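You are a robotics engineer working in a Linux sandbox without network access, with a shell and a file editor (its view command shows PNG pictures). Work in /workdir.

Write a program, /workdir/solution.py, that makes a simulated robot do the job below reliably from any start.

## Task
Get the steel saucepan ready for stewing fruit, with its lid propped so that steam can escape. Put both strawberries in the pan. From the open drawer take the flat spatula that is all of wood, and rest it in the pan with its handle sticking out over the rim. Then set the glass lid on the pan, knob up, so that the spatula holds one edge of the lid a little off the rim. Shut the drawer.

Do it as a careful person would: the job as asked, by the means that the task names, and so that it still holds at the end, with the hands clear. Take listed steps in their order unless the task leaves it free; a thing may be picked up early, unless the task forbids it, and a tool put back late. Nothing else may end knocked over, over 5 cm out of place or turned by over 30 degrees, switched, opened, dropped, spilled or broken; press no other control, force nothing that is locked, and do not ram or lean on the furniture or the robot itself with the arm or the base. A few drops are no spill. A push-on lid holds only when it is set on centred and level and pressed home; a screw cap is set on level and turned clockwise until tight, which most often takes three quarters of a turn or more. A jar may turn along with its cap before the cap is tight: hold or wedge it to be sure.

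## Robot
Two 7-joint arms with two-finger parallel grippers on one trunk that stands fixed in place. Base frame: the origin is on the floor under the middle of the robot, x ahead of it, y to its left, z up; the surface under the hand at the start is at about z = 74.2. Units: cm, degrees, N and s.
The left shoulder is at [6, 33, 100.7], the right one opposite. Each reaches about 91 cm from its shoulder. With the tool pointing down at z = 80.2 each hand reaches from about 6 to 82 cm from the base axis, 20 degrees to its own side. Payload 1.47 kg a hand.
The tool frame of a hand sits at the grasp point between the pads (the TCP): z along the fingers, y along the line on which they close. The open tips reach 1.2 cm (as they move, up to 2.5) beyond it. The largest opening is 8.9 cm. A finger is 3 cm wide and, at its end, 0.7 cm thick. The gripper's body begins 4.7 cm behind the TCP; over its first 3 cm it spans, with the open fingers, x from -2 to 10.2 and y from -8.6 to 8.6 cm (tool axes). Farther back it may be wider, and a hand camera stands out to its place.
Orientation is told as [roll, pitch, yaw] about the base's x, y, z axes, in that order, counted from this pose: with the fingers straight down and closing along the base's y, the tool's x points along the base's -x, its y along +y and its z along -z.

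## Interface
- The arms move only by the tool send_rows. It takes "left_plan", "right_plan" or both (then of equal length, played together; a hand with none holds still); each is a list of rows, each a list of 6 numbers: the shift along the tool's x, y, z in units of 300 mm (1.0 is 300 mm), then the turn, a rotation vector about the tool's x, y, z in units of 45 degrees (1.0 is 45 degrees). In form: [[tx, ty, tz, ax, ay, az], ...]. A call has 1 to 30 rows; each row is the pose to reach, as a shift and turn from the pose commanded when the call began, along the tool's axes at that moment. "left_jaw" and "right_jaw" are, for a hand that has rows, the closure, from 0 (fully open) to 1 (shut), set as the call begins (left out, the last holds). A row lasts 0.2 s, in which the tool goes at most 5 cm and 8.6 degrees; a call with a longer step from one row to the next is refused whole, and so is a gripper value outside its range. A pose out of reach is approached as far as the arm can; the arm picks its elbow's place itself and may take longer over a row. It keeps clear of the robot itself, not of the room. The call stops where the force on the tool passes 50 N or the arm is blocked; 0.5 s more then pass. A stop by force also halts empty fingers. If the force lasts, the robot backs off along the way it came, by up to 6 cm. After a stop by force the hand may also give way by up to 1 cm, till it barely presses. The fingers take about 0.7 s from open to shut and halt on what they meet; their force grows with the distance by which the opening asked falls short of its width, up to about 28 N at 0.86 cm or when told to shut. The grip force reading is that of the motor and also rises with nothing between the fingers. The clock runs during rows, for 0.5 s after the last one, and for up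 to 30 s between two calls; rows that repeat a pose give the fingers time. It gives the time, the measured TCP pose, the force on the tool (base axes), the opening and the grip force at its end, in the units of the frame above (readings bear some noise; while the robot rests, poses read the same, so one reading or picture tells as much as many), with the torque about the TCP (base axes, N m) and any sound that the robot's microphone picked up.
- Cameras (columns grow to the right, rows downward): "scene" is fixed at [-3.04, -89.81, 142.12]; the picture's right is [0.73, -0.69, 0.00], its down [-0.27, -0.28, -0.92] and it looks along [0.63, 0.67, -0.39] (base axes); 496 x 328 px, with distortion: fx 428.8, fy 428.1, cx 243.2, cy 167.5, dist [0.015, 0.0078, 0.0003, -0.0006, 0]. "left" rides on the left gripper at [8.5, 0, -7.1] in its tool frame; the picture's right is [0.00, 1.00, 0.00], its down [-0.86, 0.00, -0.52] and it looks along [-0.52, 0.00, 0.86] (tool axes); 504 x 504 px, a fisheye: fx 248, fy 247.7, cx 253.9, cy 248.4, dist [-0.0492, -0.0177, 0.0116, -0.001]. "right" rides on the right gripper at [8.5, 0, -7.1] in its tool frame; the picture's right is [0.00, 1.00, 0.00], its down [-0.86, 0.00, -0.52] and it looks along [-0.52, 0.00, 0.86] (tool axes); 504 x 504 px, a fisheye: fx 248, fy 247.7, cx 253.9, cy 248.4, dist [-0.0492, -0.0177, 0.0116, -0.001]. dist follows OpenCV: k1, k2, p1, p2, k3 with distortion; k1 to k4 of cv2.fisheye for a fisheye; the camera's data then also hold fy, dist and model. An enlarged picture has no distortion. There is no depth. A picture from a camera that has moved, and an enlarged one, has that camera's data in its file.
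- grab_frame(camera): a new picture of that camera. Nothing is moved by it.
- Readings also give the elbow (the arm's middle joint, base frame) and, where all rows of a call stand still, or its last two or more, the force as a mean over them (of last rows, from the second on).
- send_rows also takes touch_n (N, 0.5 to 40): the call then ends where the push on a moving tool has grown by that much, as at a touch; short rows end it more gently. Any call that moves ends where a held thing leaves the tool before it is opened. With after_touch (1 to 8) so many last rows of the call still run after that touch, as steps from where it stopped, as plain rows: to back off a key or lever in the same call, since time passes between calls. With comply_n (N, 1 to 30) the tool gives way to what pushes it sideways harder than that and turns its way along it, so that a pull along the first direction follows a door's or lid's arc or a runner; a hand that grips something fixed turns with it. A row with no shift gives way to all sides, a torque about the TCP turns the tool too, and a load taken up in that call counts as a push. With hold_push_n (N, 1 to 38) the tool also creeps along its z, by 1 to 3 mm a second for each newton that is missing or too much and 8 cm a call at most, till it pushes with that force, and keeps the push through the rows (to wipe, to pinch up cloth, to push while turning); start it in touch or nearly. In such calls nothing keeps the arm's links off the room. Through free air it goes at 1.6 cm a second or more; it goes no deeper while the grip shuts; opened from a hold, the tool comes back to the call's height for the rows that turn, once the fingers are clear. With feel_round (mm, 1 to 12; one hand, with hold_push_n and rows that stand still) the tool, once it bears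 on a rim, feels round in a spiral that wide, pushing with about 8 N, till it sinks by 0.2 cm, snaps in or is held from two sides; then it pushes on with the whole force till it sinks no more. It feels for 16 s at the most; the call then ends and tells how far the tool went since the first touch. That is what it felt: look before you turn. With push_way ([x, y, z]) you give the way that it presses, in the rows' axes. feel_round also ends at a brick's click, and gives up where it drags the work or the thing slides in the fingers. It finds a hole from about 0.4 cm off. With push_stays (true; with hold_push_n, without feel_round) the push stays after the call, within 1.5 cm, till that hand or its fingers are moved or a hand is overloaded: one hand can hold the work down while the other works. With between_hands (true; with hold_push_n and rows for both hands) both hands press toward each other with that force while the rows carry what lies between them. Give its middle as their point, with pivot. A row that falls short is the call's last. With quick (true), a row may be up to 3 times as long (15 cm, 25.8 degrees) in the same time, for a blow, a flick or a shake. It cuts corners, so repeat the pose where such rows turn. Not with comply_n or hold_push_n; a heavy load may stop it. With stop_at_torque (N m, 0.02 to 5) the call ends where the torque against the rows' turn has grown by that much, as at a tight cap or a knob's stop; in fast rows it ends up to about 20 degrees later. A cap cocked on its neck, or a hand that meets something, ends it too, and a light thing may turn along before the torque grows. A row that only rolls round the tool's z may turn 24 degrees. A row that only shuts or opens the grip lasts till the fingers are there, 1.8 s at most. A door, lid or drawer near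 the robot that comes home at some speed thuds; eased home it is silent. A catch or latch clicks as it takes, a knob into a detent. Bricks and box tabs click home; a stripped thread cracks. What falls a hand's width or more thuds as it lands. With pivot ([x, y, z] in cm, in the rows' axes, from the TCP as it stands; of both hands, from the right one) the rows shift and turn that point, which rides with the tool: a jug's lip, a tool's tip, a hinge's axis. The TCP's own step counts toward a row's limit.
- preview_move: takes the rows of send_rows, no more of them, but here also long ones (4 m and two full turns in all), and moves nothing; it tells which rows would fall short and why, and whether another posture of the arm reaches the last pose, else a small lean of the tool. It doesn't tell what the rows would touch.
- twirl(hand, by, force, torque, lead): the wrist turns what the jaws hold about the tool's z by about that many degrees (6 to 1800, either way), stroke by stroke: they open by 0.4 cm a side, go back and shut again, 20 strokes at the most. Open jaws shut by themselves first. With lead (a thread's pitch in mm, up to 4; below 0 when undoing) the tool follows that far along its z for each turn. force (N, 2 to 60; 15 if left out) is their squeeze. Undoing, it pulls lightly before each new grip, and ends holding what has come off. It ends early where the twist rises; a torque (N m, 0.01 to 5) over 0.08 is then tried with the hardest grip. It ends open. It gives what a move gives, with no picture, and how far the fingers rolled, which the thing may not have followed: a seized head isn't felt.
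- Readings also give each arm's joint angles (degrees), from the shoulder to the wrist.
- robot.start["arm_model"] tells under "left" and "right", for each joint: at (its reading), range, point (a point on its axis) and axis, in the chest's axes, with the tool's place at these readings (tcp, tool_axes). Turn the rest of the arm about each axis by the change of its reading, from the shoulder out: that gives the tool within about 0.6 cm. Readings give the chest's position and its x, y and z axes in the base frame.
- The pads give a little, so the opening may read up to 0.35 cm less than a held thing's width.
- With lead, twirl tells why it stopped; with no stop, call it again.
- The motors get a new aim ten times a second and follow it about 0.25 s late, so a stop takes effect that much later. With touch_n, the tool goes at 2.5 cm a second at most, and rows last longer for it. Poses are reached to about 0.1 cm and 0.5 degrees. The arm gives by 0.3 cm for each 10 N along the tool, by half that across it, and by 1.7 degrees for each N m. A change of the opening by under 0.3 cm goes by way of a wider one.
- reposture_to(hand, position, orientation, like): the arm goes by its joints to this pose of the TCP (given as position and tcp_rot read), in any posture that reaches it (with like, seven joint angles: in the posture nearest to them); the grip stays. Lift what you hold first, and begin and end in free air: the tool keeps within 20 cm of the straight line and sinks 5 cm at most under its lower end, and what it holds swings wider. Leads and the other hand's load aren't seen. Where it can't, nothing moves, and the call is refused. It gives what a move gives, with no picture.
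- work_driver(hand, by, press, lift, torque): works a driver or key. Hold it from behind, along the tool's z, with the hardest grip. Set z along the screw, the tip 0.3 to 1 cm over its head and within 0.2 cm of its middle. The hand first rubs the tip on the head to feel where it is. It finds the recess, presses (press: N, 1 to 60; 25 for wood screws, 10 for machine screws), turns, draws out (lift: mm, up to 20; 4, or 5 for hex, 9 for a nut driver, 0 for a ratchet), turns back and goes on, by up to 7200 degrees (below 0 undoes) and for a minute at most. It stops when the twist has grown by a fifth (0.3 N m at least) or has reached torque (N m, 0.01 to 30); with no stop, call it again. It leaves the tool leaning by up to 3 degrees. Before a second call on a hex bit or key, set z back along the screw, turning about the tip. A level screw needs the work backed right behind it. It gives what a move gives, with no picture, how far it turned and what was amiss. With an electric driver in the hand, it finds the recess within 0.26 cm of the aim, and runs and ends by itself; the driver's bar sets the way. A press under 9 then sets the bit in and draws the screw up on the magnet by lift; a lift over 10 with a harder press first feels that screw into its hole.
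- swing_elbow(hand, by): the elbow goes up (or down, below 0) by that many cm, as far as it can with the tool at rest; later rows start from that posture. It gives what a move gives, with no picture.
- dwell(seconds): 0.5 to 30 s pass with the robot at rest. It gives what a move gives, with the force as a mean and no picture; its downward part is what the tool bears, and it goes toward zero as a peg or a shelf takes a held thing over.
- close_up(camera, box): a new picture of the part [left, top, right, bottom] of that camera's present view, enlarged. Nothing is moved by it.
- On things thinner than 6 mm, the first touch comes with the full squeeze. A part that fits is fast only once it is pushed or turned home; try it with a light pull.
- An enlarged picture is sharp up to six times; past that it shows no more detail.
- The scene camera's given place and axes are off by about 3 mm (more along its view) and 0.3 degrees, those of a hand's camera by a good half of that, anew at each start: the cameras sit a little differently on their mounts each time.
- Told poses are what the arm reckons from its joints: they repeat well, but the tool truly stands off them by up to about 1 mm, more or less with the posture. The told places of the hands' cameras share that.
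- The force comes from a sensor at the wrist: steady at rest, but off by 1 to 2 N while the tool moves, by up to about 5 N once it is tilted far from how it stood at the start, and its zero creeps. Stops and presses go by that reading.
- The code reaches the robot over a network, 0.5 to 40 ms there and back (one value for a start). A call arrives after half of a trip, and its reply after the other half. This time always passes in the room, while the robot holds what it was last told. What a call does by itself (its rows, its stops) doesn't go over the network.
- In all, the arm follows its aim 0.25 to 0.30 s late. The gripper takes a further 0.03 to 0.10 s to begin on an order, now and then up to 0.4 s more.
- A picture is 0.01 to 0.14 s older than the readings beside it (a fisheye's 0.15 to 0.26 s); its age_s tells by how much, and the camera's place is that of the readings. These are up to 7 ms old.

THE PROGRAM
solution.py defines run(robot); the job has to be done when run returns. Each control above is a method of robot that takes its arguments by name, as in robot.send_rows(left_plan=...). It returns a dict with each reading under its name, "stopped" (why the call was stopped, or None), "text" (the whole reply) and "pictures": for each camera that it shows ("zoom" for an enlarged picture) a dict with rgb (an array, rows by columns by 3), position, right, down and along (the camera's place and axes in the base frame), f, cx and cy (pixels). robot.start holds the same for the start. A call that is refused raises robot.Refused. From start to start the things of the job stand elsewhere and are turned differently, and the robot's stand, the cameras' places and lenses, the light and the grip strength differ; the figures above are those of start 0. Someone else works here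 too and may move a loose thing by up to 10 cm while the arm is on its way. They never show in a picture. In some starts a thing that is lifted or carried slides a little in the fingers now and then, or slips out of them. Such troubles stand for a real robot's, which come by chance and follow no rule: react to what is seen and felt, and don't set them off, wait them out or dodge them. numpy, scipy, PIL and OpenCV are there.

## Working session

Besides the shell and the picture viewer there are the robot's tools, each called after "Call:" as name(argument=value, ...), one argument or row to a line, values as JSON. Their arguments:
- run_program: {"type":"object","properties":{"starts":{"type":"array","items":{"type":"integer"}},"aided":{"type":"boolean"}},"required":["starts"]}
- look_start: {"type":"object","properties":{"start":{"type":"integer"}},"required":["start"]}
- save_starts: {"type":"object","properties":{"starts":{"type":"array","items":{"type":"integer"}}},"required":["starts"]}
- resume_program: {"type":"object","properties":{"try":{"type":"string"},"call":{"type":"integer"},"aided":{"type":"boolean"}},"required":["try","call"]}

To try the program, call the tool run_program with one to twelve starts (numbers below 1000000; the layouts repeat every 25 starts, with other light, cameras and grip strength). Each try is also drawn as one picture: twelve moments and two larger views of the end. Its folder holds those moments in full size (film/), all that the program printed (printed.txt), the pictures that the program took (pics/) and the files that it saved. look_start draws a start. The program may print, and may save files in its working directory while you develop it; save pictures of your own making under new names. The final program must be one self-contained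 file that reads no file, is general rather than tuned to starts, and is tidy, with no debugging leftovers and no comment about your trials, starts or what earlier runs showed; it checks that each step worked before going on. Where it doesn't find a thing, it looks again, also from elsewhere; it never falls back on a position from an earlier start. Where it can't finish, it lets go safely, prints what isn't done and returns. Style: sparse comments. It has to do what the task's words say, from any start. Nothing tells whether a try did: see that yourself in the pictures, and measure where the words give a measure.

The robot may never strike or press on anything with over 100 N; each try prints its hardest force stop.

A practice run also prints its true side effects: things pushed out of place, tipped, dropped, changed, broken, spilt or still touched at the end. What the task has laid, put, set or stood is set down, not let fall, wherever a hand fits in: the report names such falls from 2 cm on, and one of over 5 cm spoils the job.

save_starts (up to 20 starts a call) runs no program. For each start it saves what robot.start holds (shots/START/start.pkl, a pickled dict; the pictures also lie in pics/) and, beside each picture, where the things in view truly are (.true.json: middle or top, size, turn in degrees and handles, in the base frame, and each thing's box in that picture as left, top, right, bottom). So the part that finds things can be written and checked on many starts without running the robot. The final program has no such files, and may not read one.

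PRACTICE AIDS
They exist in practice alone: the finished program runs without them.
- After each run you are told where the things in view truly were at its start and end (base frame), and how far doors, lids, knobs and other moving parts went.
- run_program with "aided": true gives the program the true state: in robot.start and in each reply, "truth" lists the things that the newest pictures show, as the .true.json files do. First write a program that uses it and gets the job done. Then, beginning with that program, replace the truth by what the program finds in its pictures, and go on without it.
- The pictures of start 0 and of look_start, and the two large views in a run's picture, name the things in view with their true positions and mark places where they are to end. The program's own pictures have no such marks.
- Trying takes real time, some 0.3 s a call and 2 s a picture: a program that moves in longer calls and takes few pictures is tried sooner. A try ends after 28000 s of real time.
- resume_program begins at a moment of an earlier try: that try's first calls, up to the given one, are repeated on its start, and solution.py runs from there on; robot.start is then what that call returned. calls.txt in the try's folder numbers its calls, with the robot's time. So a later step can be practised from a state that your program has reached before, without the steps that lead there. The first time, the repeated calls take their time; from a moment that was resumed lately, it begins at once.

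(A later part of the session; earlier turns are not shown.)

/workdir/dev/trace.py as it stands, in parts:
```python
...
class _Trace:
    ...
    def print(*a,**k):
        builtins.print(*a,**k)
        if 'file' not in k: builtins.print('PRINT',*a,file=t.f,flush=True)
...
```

View /workdir/runs/006_start17/film.png

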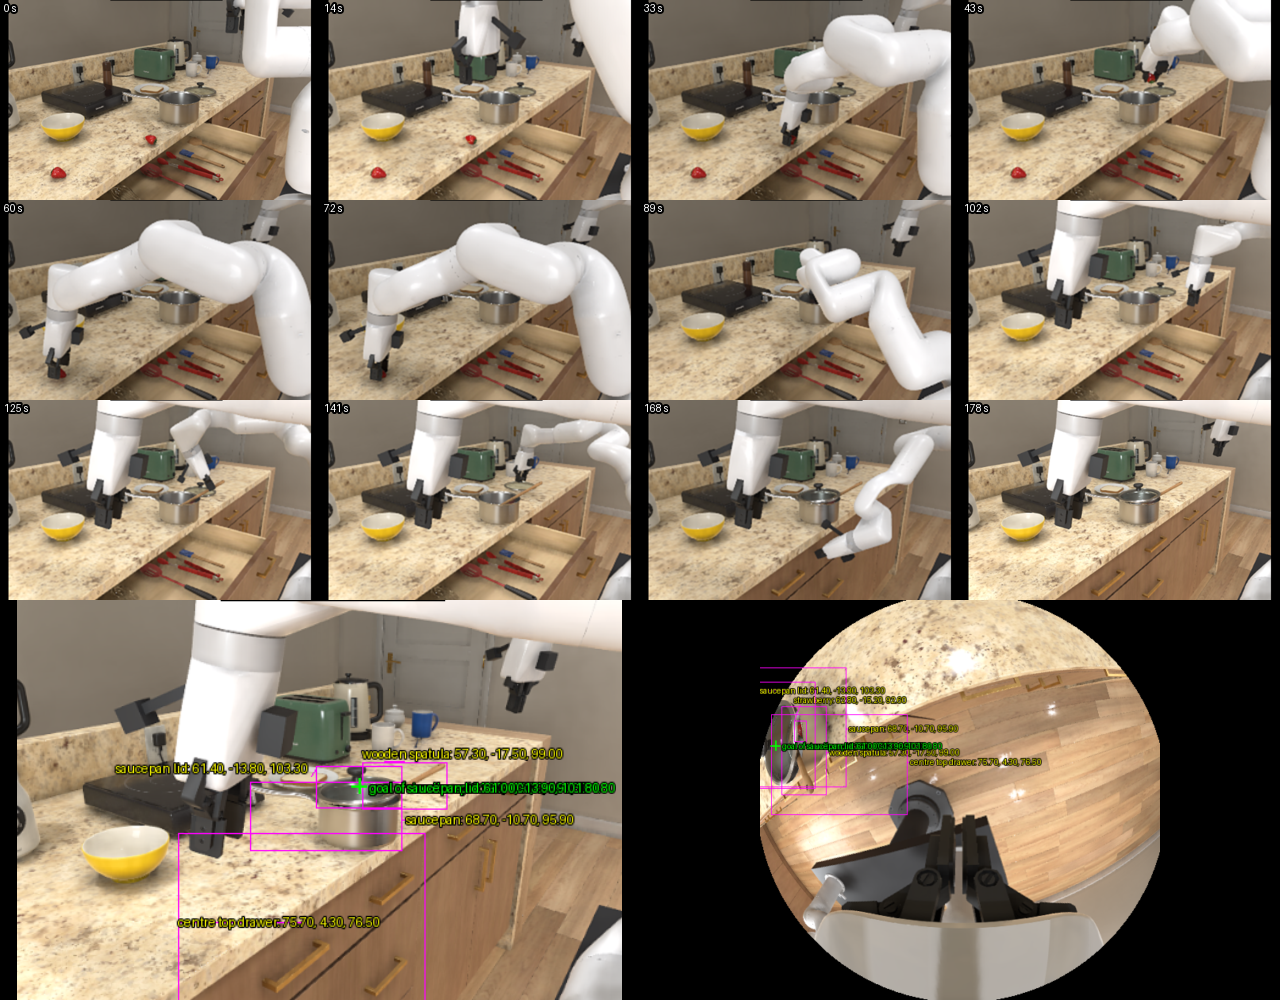

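```bash
cd /workdir; tail -4 runs/006_start15/calls.txt; cat > solution.py <<'E'
def run(robot):
    r=robot.dwell(seconds=3); print(r['left_gripper_width'],r['left_grip_force'],[t for t in r['truth'] if t['name']=='strawberry'])
    robot.close_up(camera='left',box=[170,230,340,400])
E
```

```text
29 41.2 s send_rows
30 42.7 s send_rows
31 44.0 s send_rows
32 45.4 s send_rows
```

Call:
resume_program(
  try="runs/006_start15",
  call=31,
  aided=true,
)

```text
start 15: the program ran to its end; ended at 48 s after 2 calls; force stops 0; side effects: strawberry broken; strawberry is still touched; picture: runs/007_start15/film.png
truly, at the start (base frame, cm): strawberry middle [64.4, 59.8, 92.6], turned -118.0 degrees; saucepan middle [67.7, 21.1, 95.9], turned -79.0 degrees; strawberry middle [78.3, 47.3, 92.3], turned -152.0 degrees; wooden spatula middle [44.7, -21.3, 74.8], turned -174.0 degrees; centre top drawer middle [45.7, 9.3, 76.5], slid to 30.0 (shut 0.0, open 46.0); saucepan lid middle [68.5, -22.3, 93.9], turned -154.0 degrees
truly, at the end (base frame, cm): strawberry middle [64.3, 59.9, 92.6], turned -118.0 degrees; saucepan middle [67.7, 21.1, 95.9], turned -79.0 degrees; strawberry middle [78.3, 47.3, 92.3], turned -152.0 degrees; wooden spatula middle [44.7, -21.3, 74.8], turned -174.0 degrees; centre top drawer middle [45.7, 9.3, 76.5], slid to 30.0 (shut 0.0, open 46.0); saucepan lid middle [68.5, -22.3, 93.9], turned -154.0 degrees; cereal bowl middle [92.0, 45.2, 94.4], turned -90.0 degrees; turner middle [49.0, 40.0, 75.2], turned 0.0 degrees; kitchen scale middle [97.0, 68.0, 91.9], turned -90.0 degrees; left top drawer middle [75.4, 88.2, 76.6], slid to 0.0 (shut 0.0, open 46.0); whisk middle [49.0, 30.0, 76.9], turned 0.0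 degrees
truly, parts that move: centre top drawer slides from 0 (shut) to 460 (open) mm: 300 at the start, 300 to 300 on the way, 300 at the end; left top drawer slides from 0 (shut) to 460 (open) mm: 0 at the start, 0 to 0 on the way, 0 at the end
2.97 1.2 [{'name': 'strawberry', 'centre': [64.3, 59.9, 92.6], 'size': [4.0, 3.4, 3.2], 'yaw': -118.0, 'tilt': 0, 'foot_top_z': [91.0, 94.2]}, {'name': 'strawberry', 'centre': [78.3, 47.3, 92.3], 'size': [4.0, 3.2, 3.0], 'yaw': -152.0, 'tilt': 21, 'foot_top_z': [89.9, 94.6]}]
```

```bash
cd /workdir; ls runs/007_start15/pics | tail -3; cp $(ls runs/007_start15/pics/*zoom.png | tail -1) v/a.png; cat > solution.py <<'E'
def run(robot):
    print(robot.start['text'])
    for i in range(4):
        r=robot.dwell(seconds=.5); print(r['left_gripper_width'],r['left_grip_force'])
E
```

```text
041_zoom.json
041_zoom.png
```

View /workdir/v/a.png

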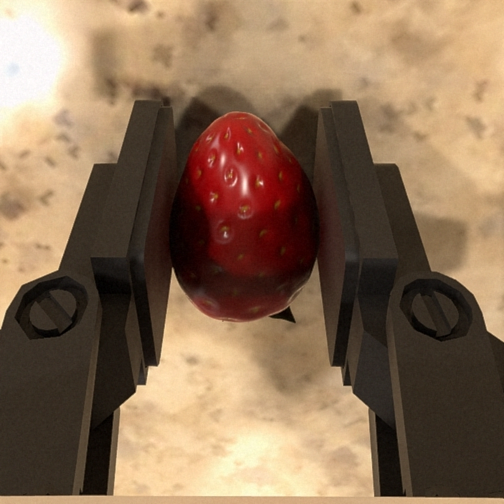

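Call:
resume_program(
  try="runs/006_start15",
  call=28,
)

```text
start 15: the program ran to its end; ended at 44 s after 4 calls; force stops 0; side effects: strawberry is still touched; picture: runs/008_start15/film.png
truly, at the start (base frame, cm): strawberry middle [64.4, 59.8, 92.6], turned -118.0 degrees; saucepan middle [67.7, 21.1, 95.9], turned -79.0 degrees; strawberry middle [78.3, 47.3, 92.3], turned -152.0 degrees; wooden spatula middle [44.7, -21.3, 74.8], turned -174.0 degrees; centre top drawer middle [45.7, 9.3, 76.5], slid to 30.0 (shut 0.0, open 46.0); saucepan lid middle [68.5, -22.3, 93.9], turned -154.0 degrees
truly, at the end (base frame, cm): strawberry middle [64.3, 59.9, 92.6], turned -118.0 degrees; saucepan middle [67.7, 21.1, 95.9], turned -79.0 degrees; strawberry middle [78.3, 47.3, 92.3], turned -152.0 degrees; wooden spatula middle [44.7, -21.3, 74.8], turned -174.0 degrees; centre top drawer middle [45.7, 9.3, 76.5], slid to 30.0 (shut 0.0, open 46.0); saucepan lid middle [68.5, -22.3, 93.9], turned -154.0 degrees; cereal bowl middle [92.0, 45.2, 94.4], turned -90.0 degrees; turner middle [49.0, 40.0, 75.2], turned 0.0 degrees; kitchen scale middle [97.0, 68.0, 91.9], turned -90.0 degrees; left top drawer middle [75.4, 88.2, 76.6], slid to 0.0 (shut 0.0, open 46.0); whisk middle [49.0, 30.0, 76.9], turned 0.0 degrees
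truly, parts that move: centre top drawer slides from 0 (shut) to 460 (open) mm: 300 at the start, 300 to 300 on the way, 300 at the end; left top drawer slides from 0 (shut) to 460 (open) mm: 0 at the start, 0 to 0 on the way, 0 at the end
time_s: 39.4
left_position: [64.33, 59.65, 93.92]
left_tcp_rot: [0.1, 10.0, -125.3]
left_ft_force: [0.0, 0.4, 0.0]
left_mean force: [-0.09, 0.28, 0.26]
left_ft_torque: [-0.06, 0.0, -0.01]
left_gripper_width: 3.21
left_grip_force: 1.3
left_joint angles: [8.0, 34.6, -41.3, 85.3, 20.2, 59.6, 19.4]
left_elbow: [26.2, 33.71, 122.61]
right_position: [40.03, -45.98, 117.98]
right_tcp_rot: [-0.1, 10.3, 159.9]
right_ft_force: [0.1, 0.0, 0.1]
right_mean force: [0.1, 0.08, 0.11]
right_ft_torque: [0.0, 0.02, 0.0]
right_gripper_width: 0.51
right_grip_force: 0.1
right_joint angles: [-14.5, -27.0, -4.5, 110.2, -2.1, 86.5, 1.3]
right_elbow: [-2.49, -31.2, 129.2]
left joints allow a turn about the tool's z of: [210.0, -170.0]
chest position: [-0.0, -0.0, 100.7]
chest axes: [[1.0, 0.0, 0.0], [0.0, 1.0, 0.0], [0.0, 0.0, 1.0]]
stopped in row 1 (left hand): the held thing left the tool; the commanded pose is now the measured one
3.21 1.1
3.21 1.3
3.21 1.1
3.21 1.0
```

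```bash
cd /workdir && ls -la . src dev runs && cat src/a_geom.py
```

```text
.:
total 40
drwxr-xr-x  9 agent agent 4096 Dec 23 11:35 .
drwxr-xr-x 22 root  root  4096 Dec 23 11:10 ..
drwxr-xr-x  2 agent agent 4096 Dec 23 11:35 dev
drwxr-xr-x  2 agent agent 4096 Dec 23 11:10 pics
drwxr-xr-x  9 agent agent 4096 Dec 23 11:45 runs
drwxr-xr-x 42 agent agent 4096 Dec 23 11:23 shots
-rw-r--r--  1 agent agent  157 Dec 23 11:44 solution.py
drwxr-xr-x  2 agent agent 4096 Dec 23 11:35 src
drwxr-xr-x  3 agent agent 4096 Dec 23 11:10 start0
drwxr-xr-x  2 agent agent 4096 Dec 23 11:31 v

dev:
total 40
drwxr-xr-x 2 agent agent 4096 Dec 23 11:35 .
drwxr-xr-x 9 agent agent 4096 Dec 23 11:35 ..
-rw-r--r-- 1 agent agent 3107 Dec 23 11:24 base0.py
-rw-r--r-- 1 agent agent 1776 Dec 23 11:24 common.py
-rw-r--r-- 1 agent agent 2147 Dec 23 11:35 fake.py
-rw-r--r-- 1 agent agent  786 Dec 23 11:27 gview.py
-rw-r--r-- 1 agent agent 7437 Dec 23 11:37 job_aided.py
-rw-r--r-- 1 agent agent 1688 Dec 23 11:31 m.py
-rw-r--r-- 1 agent agent 2724 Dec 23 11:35 trace.py

runs:
total 36
drwxr-xr-x 9 agent agent 4096 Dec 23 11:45 .
drwxr-xr-x 9 agent agent 4096 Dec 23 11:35 ..
drwxr-xr-x 4 agent agent 4096 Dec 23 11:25 003_start8
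drwxr-xr-x 4 agent agent 4096 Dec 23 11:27 004_start14
drwxr-xr-x 4 agent agent 4096 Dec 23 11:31 005_start14
drwxr-xr-x 4 agent agent 4096 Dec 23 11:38 006_start15
drwxr-xr-x 4 agent agent 4096 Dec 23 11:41 006_start17
drwxr-xr-x 4 agent agent 4096 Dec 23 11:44 007_start15
drwxr-xr-x 3 agent agent 4096 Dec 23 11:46 008_start15

src:
total 40
drwxr-xr-x 2 agent agent  4096 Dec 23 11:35 .
drwxr-xr-x 9 agent agent  4096 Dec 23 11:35 ..
-rw-r--r-- 1 agent agent  9438 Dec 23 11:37 a_geom.py
-rw-r--r-- 1 agent agent  8190 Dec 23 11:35 c_arm.py
-rw-r--r-- 1 agent agent 11004 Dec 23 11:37 d_plan.py
"""Strawberries into the saucepan, wooden spatula over its rim, lid propped on that, drawer shut.

Lengths are in cm and angles in degrees. A pose is a 4 x 4 matrix in the base frame.
"""
from functools import lru_cache

import cv2
import numpy as np
from scipy import ndimage
from scipy.spatial.transform import Rotation

X, Y, Z = np.eye(3)

# Kitchen
COUNTER_TOP, COUNTER_UNDERSIDE = 91.0, 86.8
DRAWER_FLOOR, DRAWER_WALL_TOP, DRAWER_FRONT_TOP = 74.2, 83.5, 86.5
DRAWER_WIDTH, FRONT_THICKNESS, FRONT_SETBACK = 80.0, 2.1, 2.2

# Things
RIM_TOP, PAN_FLOOR = COUNTER_TOP + 9.25, COUNTER_TOP + 0.4
PAN_OUTER, PAN_INNER, PAN_HANDLE_END = 8.85, 8.25, 25.5
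LID_RADIUS, LID_BAND_HEIGHT, KNOB_RADIUS, KNOB_HEIGHT = 9.0, 1.0, 2.05, 5.2
BERRY_RADIUS = 1.55
SPATULA_LENGTH, SHAFT_RADIUS = 29.7, 0.55
SPATULA_OUTLINE = ((0, 0.5, 4.0, 5.5, 7.0, 8.0, 24.0, 27.5, 29.0, 29.7),
                   (2.3, 2.75, 2.8, 2.1, 0.8, 0.6, 0.6, 0.9, 0.85, 0.4))

# Robot
OPENING = 8.87
UPPER_ARM, FOREARM, FOREARM_BEND = 29.77, 35.12, 12.75
HAND_LENGTH, WRIST_OFFSET = 24.68, 7.62


class Trouble(Exception):
    """A step did not go as planned."""


# ---------------------------------------------------------------- geometry

def norm(v):
    return np.linalg.norm(v, axis=-1)


def unit(v):
    return v / (norm(v)[..., None] + 1e-9)


def dot(a, b):
    return np.sum(a * b, axis=-1)


def vec(*parts):
    return np.stack(np.broadcast_arrays(*parts), axis=-1).astype(float)


def wrap(angle):
    return (angle + 180) % 360 - 180


def sin(angle):
    return np.sin(np.radians(angle))


def cos(angle):
    return np.cos(np.radians(angle))


def heading(azimuth):
    return vec(cos(azimuth), sin(azimuth), 0)


def azimuth_of(v):
    return np.degrees(np.arctan2(v[..., 1], v[..., 0]))


def grid(*axes):
    return [a.ravel().astype(float) for a in np.meshgrid(*axes, indexing="ij")]


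def shift(v):
    v = np.asarray(v, float)
    pose = np.tile(np.eye(4), v.shape[:-1] + (1, 1))
    pose[..., :3, 3] = v
    return pose


def turn(axis, angle):
    vectors = np.radians(np.asarray(angle, float))[..., None] * axis
    pose = shift(np.zeros_like(vectors))
    pose[..., :3, :3] = Rotation.from_rotvec(vectors).as_matrix()
    return pose


def place_of(pose):
    return pose[..., :3, 3]


def apply(pose, points):
    return points @ np.swapaxes(pose[..., :3, :3], -1, -2) + pose[..., None, :3, 3]


def difference(a, b):
    """Shift and rotation vector that lead from pose a to pose b, in a's axes."""
    step = np.linalg.inv(a) @ b
    return place_of(step), Rotation.from_matrix(step[:3, :3]).as_rotvec(degrees=True)


def interpolate(poses, step, step_angle):
    """Poses along the given way, without its first."""
    way = []
    for a, b in zip(poses, poses[1:]):
        move, twist = difference(a, b)
        count = int(max(1, np.ceil(norm(move) / step), np.ceil(norm(twist) / step_angle)))
        part = np.arange(1, count + 1) / count
        way.extend(a @ shift(part[:, None] * move) @ turn(twist, part))
    return np.array(way)


def tool_pose(place, azimuth, lean=0.0, roll=0.0):
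    """Tool with its camera side toward the azimuth, the fingers leaning that way from straight down."""
    return shift(place) @ turn(Z, azimuth) @ turn(Y, -np.asarray(lean)) @ turn(X, 180 + np.asarray(roll))


def block(low, high, spacing=1.0):
    """Points on the faces of a box."""
    axes = [np.linspace(a, b, int(np.ceil((b - a) / spacing)) + 1) for a, b in zip(low, high)]
    points = vec(*grid(*axes))
    return points[(np.isclose(points, low) | np.isclose(points, high)).any(axis=1)]


def ring(radius, height, count):
    return radius * heading(np.arange(count) * 360 / count) + height * Z


def fingertip_reach(width):
    return np.interp(width, (2.0, 3.4, 4.4, 6.0, 7.5, OPENING), (2.5, 2.45, 2.35, 2.1, 1.7, 1.2))


def hand_parts(width):
    """Surface points of the convex parts of a hand, in the tool frame."""
    half, tip = width / 2, fingertip_reach(width)
    openings = (0, 1.84, 3.43, 4.4, OPENING)
    knuckle = vec(0, np.interp(width, openings, (5.2, 6.0, 6.8, 7.2, 8.7)),
                  np.interp(width, openings, (-3.7, -4.1, -4.6, -5.0, -6.8)))
    link = np.vstack([np.linspace(vec(0, half + 1.5, tip - 4.4), knuckle, 6),
                      np.linspace(knuckle, vec(0, 5.0, knuckle[2] - 2.8), 4)])
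    finger = [block((-1.5, half, tip - 4.5), (1.5, half + 0.7, tip), 1.5),
              block((-0.8, half + 0.7, tip - 5.0), (0.8, half + 1.35, tip - 1.0), 2.0),
              np.vstack([link + 0.7 * X, link - 0.7 * X])]
    around = np.arange(0, 360, 15)
    body = [vec(middle + thick * np.sign(cos(around)) * abs(cos(around)) ** 0.5,
                wide * np.sign(sin(around)) * abs(sin(around)) ** 0.5, z)
            for z, middle, thick, wide in np.linspace((-4.7, 0.3, 2.4, 5.2), (-15.5, 0, 3.8, 4.6), 10)]
    return finger + [part * (1, -1, 1) for part in finger] + [
        np.vstack(body),
        block((-5.8, -1.7, -12.0), (-3.4, 1.7, -8.1), 1.3),
        block((7.4, -1.4, -10.0), (11.0, 1.4, -6.6), 1.8)]


@lru_cache(maxsize=None)
def hand_points(width):
    return np.vstack(hand_parts(width))


def spatula_points():
    """Spatula frame: origin at the blade's end, x toward the handle, z off the blade's face."""
    along = np.linspace(0, SPATULA_LENGTH, 31)
    half = np.interp(along, *SPATULA_OUTLINE)
    return np.vstack([vec(along, side * half, 0) for side in (-1, 0, 1)])


def lid_points():
    """Lid frame: origin in the middle of its lowest edge, z through the knob."""
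    return np.vstack([ring(LID_RADIUS, LID_BAND_HEIGHT, 48), ring(8.0, 0, 48), ring(4.0, 1.0, 16)])


def box_gap(points, low, high):
    outside = np.maximum(np.subtract(low, points), np.subtract(points, high))
    return norm(np.maximum(outside, 0)) + np.minimum(outside.max(axis=-1), 0)


def tube_gap(points, centre, inner, outer, bottom, top):
    radial = vec(norm(points[..., :2] - centre[:2]), points[..., 2])
    return box_gap(radial, (inner, bottom), (outer, top))


def rod_gap(points, a, b, radius):
    part = np.clip(dot(points - a, b - a) / dot(b - a, b - a), 0, 1)
    return norm(points - a - part[..., None] * (b - a)) - radius


class Room:
    """Where things were last seen, and how far points are from them."""

    def __init__(self):
        self.edge = None          # x of the counter's front edge
        self.front = None         # x of the drawer front's outer face
        self.end = None           # y of the drawer front's right end
        self.pan = None
        self.pan_handle = None    # azimuth
        self.lid = None           # pose; None while it is in a hand
        self.spatula = None       # likewise
        self.berries = []
        self.clutter = None       # map of the distance to other things on the counter

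    def gap(self, points):
        """Distance to the nearest thing; what things stand on counts as a little lower than it is."""
        far, sunk = 1e3, 0.6
        edge, front, right, left = self.edge, self.front, self.end, self.end + DRAWER_WIDTH
        boxes = [((edge, -far, COUNTER_UNDERSIDE), (far, far, COUNTER_TOP - sunk)),
                 ((edge + 4, -far, DRAWER_WALL_TOP + 0.5), (far, far, COUNTER_UNDERSIDE)),
                 ((front, right, 70), (front + FRONT_THICKNESS, left, DRAWER_FRONT_TOP)),
                 ((front + 1, right + 2.9, 70), (front + 3.2, left - 2.9, DRAWER_WALL_TOP)),
                 ((front + 1, right + 2.9, 70), (far, right + 4.1, DRAWER_WALL_TOP)),
                 ((front + 1, left - 5, 70), (far, left - 2, DRAWER_WALL_TOP)),
                 ((front + 1, right + 2.9, 70), (far, left - 2.9, DRAWER_FLOOR - sunk))]
        if points[..., 2].min() > COUNTER_TOP:
            boxes = boxes[:1] + boxes[2:3]
        gaps = [box_gap(points, *box) for box in boxes]
        if self.pan is not None:
            out = heading(self.pan_handle)
            gaps.append(tube_gap(points, self.pan, PAN_INNER, PAN_OUTER, COUNTER_TOP, RIM_TOP))
            gaps.append(rod_gap(points, self.pan + 10 * out + 7.6 * Z,
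                                self.pan + (PAN_HANDLE_END - 1) * out + 8.8 * Z, 1.3))
        if self.lid is not None:
            lid = place_of(self.lid)
            gaps.append(tube_gap(points, lid, -far, LID_RADIUS, lid[2] - 1, lid[2] + 2.2))
            gaps.append(tube_gap(points, lid, -far, KNOB_RADIUS, lid[2], lid[2] + 5.8))
        if self.spatula is not None:
            tip, neck, end = apply(self.spatula, vec((1.5, 5, SPATULA_LENGTH), 0, 0))
            gaps += [rod_gap(points, neck, end, 0.8), rod_gap(points, tip, neck, 2.0)]
        gaps += [norm(points - berry) - 1.7 for berry in self.berries]
        return np.min(gaps, axis=0)

    def level_gap(self, points):
        """Distance to the pan, its handle and the lid, as seen from above."""
        flat, pan, out = points * (1, 1, 0), self.pan * (1, 1, 0), heading(self.pan_handle)
        gaps = [norm(flat - pan) - PAN_OUTER, rod_gap(flat, pan, pan + PAN_HANDLE_END * out, 1.3)]
        if self.lid is not None:
            gaps.append(norm(flat - place_of(self.lid) * (1, 1, 0)) - LID_RADIUS)
        return np.min(gaps, axis=0)

    def in_pan(self, point):
        return norm((point - self.pan)[:2]) < PAN_INNER

    def room_at(self, points):
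        """Level distance to the other things on the counter."""
        return np.full(points.shape[:-1], 20.0) if self.clutter is None else self.clutter.at(points)
```

```bash
cd /workdir && cat src/c_arm.py src/d_plan.py
```

```text
# ---------------------------------------------------------------- arms

class Arm:
    def __init__(self, robot, name, room):
        self.robot, self.name, self.room = robot, name, room
        self.side = 1 if name == "left" else -1
        self.shoulder = np.add(robot.start["chest position"], robot.start["arm_model"][name]["point"][0])
        self.load = np.zeros((0, 3))
        self.read(robot.start)
        self.aim = self.pose

    def read(self, reply):
        name = self.name
        roll, pitch, yaw = reply[name + "_tcp_rot"]
        self.pose = shift(reply[name + "_position"]) @ turn(Z, yaw) @ turn(Y, pitch) @ turn(X, roll) @ turn(Y, 180)
        self.width, self.squeeze = reply[name + "_gripper_width"], reply[name + "_grip_force"]
        self.force = np.array(reply.get(name + "_mean force", reply[name + "_ft_force"]), float)
        self.joints = reply[name + "_joint angles"]

    def bearing(self, point):
        return azimuth_of(point - self.shoulder)

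    def posture(self, poses):
        """Wrist, elbow, and the turn of the last joint, with the elbow up."""
        along = poses[..., :3, 2]
        flange = place_of(poses) - HAND_LENGTH * along
        outward = unit((place_of(poses) - self.shoulder) * (1, 1, 0))
        out = unit(outward - dot(outward, along)[..., None] * along)
        wrist = flange - WRIST_OFFSET * out
        span, line = norm(wrist - self.shoulder), unit(wrist - self.shoulder)
        up = unit(Z - line[..., 2:] * line)
        angle = np.arccos(np.clip((FOREARM ** 2 + span ** 2 - UPPER_ARM ** 2) / (2 * FOREARM * span), -1, 1))
        elbow = wrist - FOREARM * (np.cos(angle)[..., None] * line - np.sin(angle)[..., None] * up)
        twist = np.degrees(np.arccos(np.clip(dot(out, poses[..., :3, 0]), -1, 1)))
        return wrist, elbow, twist

    def slack(self, poses):
        """How far within the arm's range the poses are; below zero they are outside it."""
        wrist, _, twist = self.posture(poses)
        stretch = UPPER_ARM + FOREARM - 0.7 - norm(wrist - self.shoulder)
        fold = norm((wrist - self.shoulder) * (1, 1, 0)) - 17 + np.clip(wrist[..., 2] - self.shoulder[2] - 10, 0, 8)
        return np.minimum(np.minimum(stretch, fold), (135 - twist) / 5)

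    def clearance(self, poses, points):
        """Least gap to the room of the given tool points and of the arm's links."""
        wrist, elbow, _ = self.posture(poses)
        neck = apply(poses, vec(0, 0, (-19, -HAND_LENGTH)))
        links = np.stack([wrist + part * (elbow - wrist) for part in (0, 0.2, 0.4, 0.6, 0.8)], axis=-2)
        gaps = [self.room.gap(apply(poses, points)), self.room.gap(neck) - 5.5, self.room.gap(links) - 7.5]
        return np.min([gap.min(axis=-1) for gap in gaps], axis=0)

    def cheapest(self, ways, cost, points, margin):
        """Index of the cheapest of the ways (each a few poses) that is in reach and clear, or None."""
        slack = self.slack(ways).min(axis=1)
        order = np.argsort(cost + 2 * np.clip(2.5 - slack, 0, None))
        order = order[slack[order] > 0]
        for first in range(0, len(order), 60):
            batch = order[first:first + 60]
            for stage in range(ways.shape[1]):
                if len(batch):
                    batch = batch[self.clearance(ways[batch, stage], points) > margin]
            if len(batch):
                return batch[0]
        return None

    def rows(self, poses):
        steps = (difference(self.aim, pose) for pose in poses)
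        return [np.concatenate([move / 30, twist / 45]).tolist() for move, twist in steps]

    def send(self, poses, width=None, **options):
        """Plays the poses as rows. False if the arm stopped on the way."""
        if width is not None:
            options[self.name + "_jaw"] = float(np.clip(1 - width / OPENING, 0, 1))
        for first in range(0, len(poses), 30):
            part = poses[first:first + 30]
            reply = self.robot.send_rows(**{self.name + "_plan": self.rows(part)}, **options)
            self.read(reply)
            astray = "out of reach" in reply["text"] and not self.is_at(part[-1])
            self.aim = self.pose if reply["stopped"] or astray else part[-1]
            if reply["stopped"]:
                return False
        return True

    def is_at(self, pose, distance=0.35, angle=1.5):
        move, twist = difference(self.pose, pose)
        return norm(move) < distance and norm(twist) < angle

    def move(self, *poses, speed=20.0, width=None):
        way = interpolate([self.aim, *poses], speed / 5, min(8.0, 3 + speed / 4))
        if not self.send(way, width):
            raise Trouble(f"the {self.name} arm was stopped on its way")
        if not self.is_at(poses[-1], 1.0, 4.0):
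            raise Trouble(f"the {self.name} arm did not reach its goal")

    def feel(self, pose, force, speed=2.0):
        """Creeps toward the pose. True if something was touched."""
        return not self.send(interpolate([self.aim, pose], speed / 5, 2.0), touch_n=force)

    def grip(self, width, rows=1):
        self.send([self.aim] * rows, width)

    def can_follow(self, poses):
        reply = self.robot.preview_move(**{self.name + "_plan": self.rows(poses)})
        return "fall short" not in reply["text"]

    def routes(self, goal):
        """Ways to the goal, the most direct first."""
        def aside(pose, height, back):
            rise = max(0, height - pose[2, 3])
            return shift(rise * Z - back * heading(self.bearing(place_of(pose)))) @ pose

        yield [goal]
        top = max(self.aim[2, 3], goal[2, 3])
        options = vec(*grid((0, 3, 6, 10, 15, 22), (0, 5, 12), (0, 5, 12)))
        for rise, back_first, back_last in sorted(options, key=sum):
            yield [aside(self.aim, top + rise, back_first), aside(goal, top + rise, back_last), goal]

    def travel(self, goal, width=None):
        """Goes to the goal round whatever stands in the way."""
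        points = np.vstack([hand_points(max(self.width, width or 0)), self.load])
        ends = np.array([self.aim, goal])
        end_gaps, end_slack = self.clearance(ends, points), min(0, self.slack(ends).min())
        for margin in (2.5, 1.2):
            for route in self.routes(goal):
                way = interpolate([self.aim, *route], 1.5, 5.0)
                if self.slack(way).min() < end_slack - 0.3:
                    continue
                from_ends = norm(place_of(way)[:, None] - place_of(ends))
                needed = np.minimum(margin, (end_gaps - 0.4 + 0.15 * from_ends).min(axis=1))
                if (self.clearance(way, points) > needed).all() and self.can_follow(route):
                    return self.move(*route, speed=14.0 if len(self.load) else 22.0, width=width)
        raise Trouble(f"no free way for the {self.name} arm")

    def face_forward(self):
        """Rolls the wrist to the middle of its range, which brings the camera to the far side."""
        axis = self.robot.start["arm_model"][self.name]["axis"][6]
        angle = -self.joints[6] * np.sign(axis[2])
        here = shift(place_of(self.aim))
        steps = [here @ turn(Z, part * angle) @ np.linalg.inv(here) @ self.aim for part in (0, 0.5, 1)]
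        self.send(interpolate(steps, 4.0, 8.0), width=0.5)

    def park(self):
        goal = tool_pose(vec(40, 46 * self.side, 118), 20 * self.side, 10)
        if not self.is_at(goal, 2.0, 5.0):
            self.travel(goal)

    def look(self):
        picture = self.robot.grab_frame(camera=self.name)["pictures"][self.name]
        return View(picture, [apply(self.pose, part) for part in hand_parts(self.width)[:7]])

    def look_at(self, point, swing=0.0):
        """Takes a picture from above and a little short of a point on the counter."""
        azimuth = self.bearing(point) + swing
        for back in np.arange(13, 60, 2.0):
            pose = tool_pose(vec(point[0], point[1], COUNTER_TOP + 22) - back * heading(azimuth), azimuth, 38)
            if self.slack(pose) > 1.5:
                break
        else:
            pose = tool_pose(vec(point[0], point[1], COUNTER_TOP + 22) - 4 * heading(azimuth), azimuth, 10)
        self.travel(pose)
        return self.look()


# ---------------------------------------------------------------- plans

def backed_off(poses, distances, slant=0.5):
    """The poses drawn back by each distance, between straight up (slant 0) and along the tool (1)."""
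    way = unit((1 - slant) * Z - slant * poses[..., :3, 2])
    return np.stack([shift(distance * way) @ poses for distance in distances], axis=-3)


def lowest_tip(poses, width):
    corners = vec(*grid((-1.5, 1.5), (-width / 2 - 0.7, width / 2 + 0.7), [fingertip_reach(width)]))
    return apply(poses, corners)[..., 2].min(axis=-1)


def plan_berry_grasp(arm, berry, axis):
    """Grasp pose and opening, across the berry's long axis as far as reach and neighbours allow."""
    swing, lean = grid(np.arange(-90, 91, 7.5), np.arange(0, 56, 5))
    azimuth = arm.bearing(berry) + swing
    poses = tool_pose(berry, azimuth, lean) @ shift(vec(lean / 70, 0, 0))
    too_deep = berry[2] - BERRY_RADIUS + 0.3 - lowest_tip(poses, 3.2)
    poses = poses @ shift(vec(0, 0, -too_deep / cos(lean)))
    outline = vec(*grid((-3, 0, 3), (-7.5, -3.5, 3.5, 7.5), [-3]))
    crowding = np.clip(1.5 - arm.room.room_at(apply(poses, outline)), 0, 4).sum(axis=1)
    cost = 14 * sin(azimuth - axis) ** 2 + abs(lean - 10) / 8 + abs(swing) * (1 + lean / 15) / 45 + crowding
    for width, margin in ((5.6, 0.8), (4.8, 0.4), (4.2, 0.0)):
        best = arm.cheapest(backed_off(poses, (0, 2, 4.5, 8), 0.8), cost, hand_points(width), margin)
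        if best is not None:
            return poses[best], width
    return None


def blade_overlap(offset, azimuth):
    """How far a berry, at this offset from the pan's middle, is in the way of a spatula's blade."""
    beyond = -dot(offset, heading(azimuth))
    beside = abs(dot(offset, heading(azimuth + 90)))
    return np.clip(np.minimum(beyond - 0.6, 4.7 - beside), 0, None)


def plan_berry_release(arm, held, width, handle_azimuth):
    """Poses from the release of a berry, as low in the pan as the hand gets, back out of the pan."""
    pan = arm.room.pan
    swing, lean, ahead, beside, fall = grid(np.arange(-90, 91, 15), np.arange(0, 51, 5), np.arange(-6, 5.1, 1),
                                            (-0.7, 0, 0.7), (0, 0.5, 1, 1.4, 1.8, 2.2, 2.6, 3, 3.5, 4.1))
    azimuth = arm.bearing(pan) + swing
    offset = ahead[:, None] * heading(azimuth) + beside[:, None] * heading(azimuth + 90)
    spot = pan * (1, 1, 0) + offset + vec(0, 0, PAN_FLOOR + BERRY_RADIUS + fall)
    cost = (5 * fall + 12 * np.clip(fall - 1.2, 0, None) + 2.5 * blade_overlap(offset, handle_azimuth)
            - 0.4 * dot(offset, heading(handle_azimuth)) + abs(swing) * (1 + lean / 15) / 60 + abs(lean - 12) / 20)
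    for other in arm.room.berries:
        cost += 12 * np.clip(3.7 - norm((spot - other)[:, :2]), 0, None)
    ways = backed_off(tool_pose(spot, azimuth, lean) @ shift(-held), (0, 1.5, 3, 5, 7.5, 11), 0.3)
    ways[:, -1] = shift(-fall[:, None] * Z) @ ways[:, -1]
    points = np.vstack([hand_points(width), held + 1.5 * np.array([X, -X, Z, unit(Z - X)])])
    best = arm.cheapest(ways, cost, points, 0.45)
    return None if best is None else (ways[best], fall[best])


def spatula_grips():
    """Tool poses in the spatula's frame, and how much each is to be avoided."""
    along, facing, lean = grid((9, 11, 13, 15, 17, 19, 21, 22.5, 24, 25.5, 27, 28), (180, 0), np.arange(0, 51, 5))
    grips = tool_pose(vec(along, 0, 0), facing, lean) @ shift(vec(np.minimum(lean / 15, 1.1), 0, 0))
    too_deep = 0.05 - SHAFT_RADIUS - lowest_tip(grips, 1.2)
    cost = lean / 12 + np.clip(along - 24, 0, None) / 3 + abs(along - 13) / 15
    return grips @ shift(vec(0, 0, -too_deep / cos(lean))), cost


def resting_spatula(pan, azimuth, tip_radius=6.9):
    """Pose of the spatula with its blade on the pan's floor and its handle over the rim at the azimuth."""
    run, rise = tip_radius + PAN_INNER + 0.1, RIM_TOP - PAN_FLOOR - 0.2
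    slope = np.degrees(np.arctan2(rise, run) + SHAFT_RADIUS / np.hypot(rise, run))
    tip = vec(pan[0], pan[1], PAN_FLOOR + 0.2) - np.asarray(tip_radius)[..., None] * heading(azimuth)
    return shift(tip) @ turn(Z, azimuth) @ turn(Y, -slope)


def plan_spatula_rest(arm, grip):
    """Tool poses from the spatula's rest in the pan back to above it, and their cost."""
    room = arm.room
    azimuth = np.arange(0, 360, 10.0)
    rest = resting_spatula(room.pan, azimuth)
    on_rim = shift(17.5 * X)
    stages = [shift(rise * Z + out * heading(azimuth)) @ rest @ on_rim @ turn(Y, level) @ np.linalg.inv(on_rim) @ grip
              for rise, out, level in ((0, 0, 0), (1.5, 0.3, 0), (3, 2, 10), (4.5, 3.5, 24))]
    ways = np.stack(stages, axis=1)
    cost = (arm.posture(ways[:, 0])[2] / 50) ** 2 + np.clip(30 - abs(wrap(azimuth - room.pan_handle)), 0, None) / 10
    for berry in room.berries:
        cost += 6 * blade_overlap(berry - room.pan, azimuth)
    best = arm.cheapest(ways, cost, hand_points(3.0), 0.7)
    if best is None:
        return None, np.inf
    return ways[best], cost[best] + 2 * max(0, 2.5 - arm.slack(ways[best]).min())


def plan_drawer_exit(arm, start, grip):
    """Way on which the held spatula leaves the drawer: lift, draw back, raise the near end, slip out."""
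    room = arm.room
    ends = apply(start @ np.linalg.inv(grip), vec((0, SPATULA_LENGTH), 0, 0))
    near, far = ends[np.argsort(ends[:, 0])]
    hinge = unit(np.cross(Z, far - near))
    points = np.vstack([hand_points(1.2)[::2], apply(np.linalg.inv(grip), spatula_points())])
    beside = np.clip(room.end + 13 - start[1, 3], 0, 3) * Y
    best, best_score = None, 0
    for back, lift, pitch in zip(*grid((-1.5, 0, 2, 4, 7, 10), (6, 7.5), (0, 14, 20, 28))):
        lifted = shift(2.5 * Z) @ start
        drawn = shift(3.5 * Z - back * X + beside) @ start
        raised = shift(far + lift * Z - back * X + beside) @ turn(hinge, pitch) @ shift(-far) @ start
        excess = max(0, apply(raised, points)[:, 0].max() - room.edge + 2.5)
        freed = shift(-excess * X + Z) @ raised
        out = shift((COUNTER_TOP + 3.5 - apply(freed, points)[:, 2].min()) * Z) @ freed
        route = [lifted, drawn, raised, freed, out]
        way = interpolate(route, 1.5, 4.0)
        if arm.slack(way).min() > 0:
            gaps = np.minimum(arm.clearance(way, points), 2.5)
            score = gaps.min() + 0.5 * gaps.mean() - pitch / 200
            if gaps.min() > 0.7 and score > best_score:
                best, best_score = route, score
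    return best


def plan_spatula_grasp(arm, spatula):
    """A grip that can be taken where the spatula lies; if possible, one that also serves for resting it."""
    in_drawer = spatula[2, 3] < DRAWER_WALL_TOP
    grips, cost = spatula_grips()
    ways = backed_off(spatula @ grips, (0.3, 2, 4, 7, 10), 0.6)
    usable = (arm.slack(ways) > 0).all(axis=1)
    usable[usable] = usable.any() and (arm.clearance(ways[usable], hand_points(2.6)) > 0.7).all(axis=1)
    grips, cost = grips[usable], cost[usable]
    cost += [min(plan_spatula_rest(arm, grip)[1], 9 if in_drawer else 90) for grip in grips]
    if in_drawer:
        cost += 30 * np.clip(abs(grips[:, 0, 2]) - 0.3, 0, None)
        cost += np.clip(apply(spatula @ grips, hand_points(1.2))[..., 0].max(axis=1) - arm.room.edge + 4, 0, None) / 2
    for grip in grips[np.argsort(cost)[:8]]:
        if not in_drawer or plan_drawer_exit(arm, spatula @ grip, grip):
            return grip
    return None


def plan_spatula_slide(arm, spatula):
    """Pose with the shut fingertips on the shaft, and the shift that makes room round it for a grip."""
    room = arm.room
    along, azimuth = grid(np.arange(9, 28.6, 0.5), (90, 75, 60, 45))
    spot = apply(spatula, vec(along, 0, SHAFT_RADIUS))
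    poses = tool_pose(spot + fingertip_reach(0) * Z, azimuth)
    cost = abs(spot[:, 0] - room.edge + 12) + (90 - azimuth) / 10
    best = arm.cheapest(backed_off(poses, (0, 4, 8, 12)), cost, hand_points(0.5), 0.7)
    if best is None:
        return None
    ends = apply(spatula, vec((0, SPATULA_LENGTH), 0, 0))
    outward = np.clip(ends[:, 0].min() - room.front - 7, 0, 7)
    return poses[best], vec(-outward, np.clip(room.end + 13.2 - spot[best, 1], 0, 6), 0)


def plan_spatula_regrip(arm, grip):
    """Tool pose that lays the spatula on bare counter where it can be taken with a better grip."""
    room = arm.room
    grips, cost = spatula_grips()
    cost += [plan_spatula_rest(arm, better)[1] for better in grips]
    depth, y, swing = grid(np.arange(5, 26, 2), np.arange(-70, 71, 2), np.arange(-60, 61, 10))
    middle = vec(room.edge + depth, y, COUNTER_TOP + SHAFT_RADIUS)
    spots = shift(middle) @ turn(Z, arm.bearing(middle) + 180 + swing) @ shift(-13 * X)
    outline = apply(spots, spatula_points()[::2])
    free = np.minimum(room.room_at(outline), room.level_gap(outline)).min(axis=1)
    spots, spot_cost = spots[free > 2], (abs(swing) / 10 + np.clip(6 - free, 0, None) + abs(depth - 12) / 8)[free > 2]
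    for index in np.argsort(cost)[:40]:
        if np.isfinite(cost[index]) and len(spots):
            ways = np.concatenate([backed_off(spots @ g, (0.6, 7), 0.5) for g in (grip, grips[index])], axis=1)
            best = arm.cheapest(ways, spot_cost, hand_points(4.0), 0.7)
            if best is not None:
                return spots[best] @ grip
    return None


def lid_grip(azimuth, lean):
    """Tool pose on the knob, in the lid's frame."""
    grip = tool_pose(KNOB_HEIGHT * Z, azimuth, lean)
    too_deep = 3.3 - lowest_tip(grip, 2 * KNOB_RADIUS)
    return grip @ shift(vec(0, 0, -np.minimum(too_deep / cos(lean), 1.15)))


def propped_lid(pan, azimuth):
    """Pose of the lid on the rim and on a spatula whose handle leaves the pan at the azimuth."""
    return (shift(vec(pan[0], pan[1], RIM_TOP + 0.2) + 0.25 * heading(azimuth))
            @ turn(heading(azimuth - 90), 7.0))


def plan_lid_rest(arm, grip, target):
    """Tool poses from the lid's rest at the target back to above it."""
    swing = np.arange(-60, 61, 10.0)
    spin = arm.bearing(place_of(target)) + swing - azimuth_of(grip[:3, 0])
    ways = backed_off(target @ turn(Z, spin) @ grip, (0, 2, 5), 0)
    best = arm.cheapest(ways, abs(swing) / 20, hand_points(6.0), 1.0)
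    return None if best is None else ways[best]


def plan_lid_grasp(arm, lid, target):
    """The most upright grip on the knob with which the lid can be both taken and set at the target."""
    swing = np.arange(-60, 61, 10.0)
    azimuth = arm.bearing(place_of(lid)) + swing - azimuth_of(lid[:3, 0])
    for spare in (1.5, 0.3):
        for lean in np.arange(10, 66, 5.0):
            rest = plan_lid_rest(arm, lid_grip(0, lean), target)
            grips = lid_grip(azimuth, lean)
            ways = np.concatenate([backed_off(lid @ grips, (0, 7), 0.7), backed_off(lid @ grips, [4], 0)], axis=1)
            best = arm.cheapest(ways, abs(swing) / 20, hand_points(6.5), 1.0)
            if rest is not None and best is not None and arm.slack(np.vstack([rest, ways[best]])).min() > spare:
                return grips[best]
    return None
```

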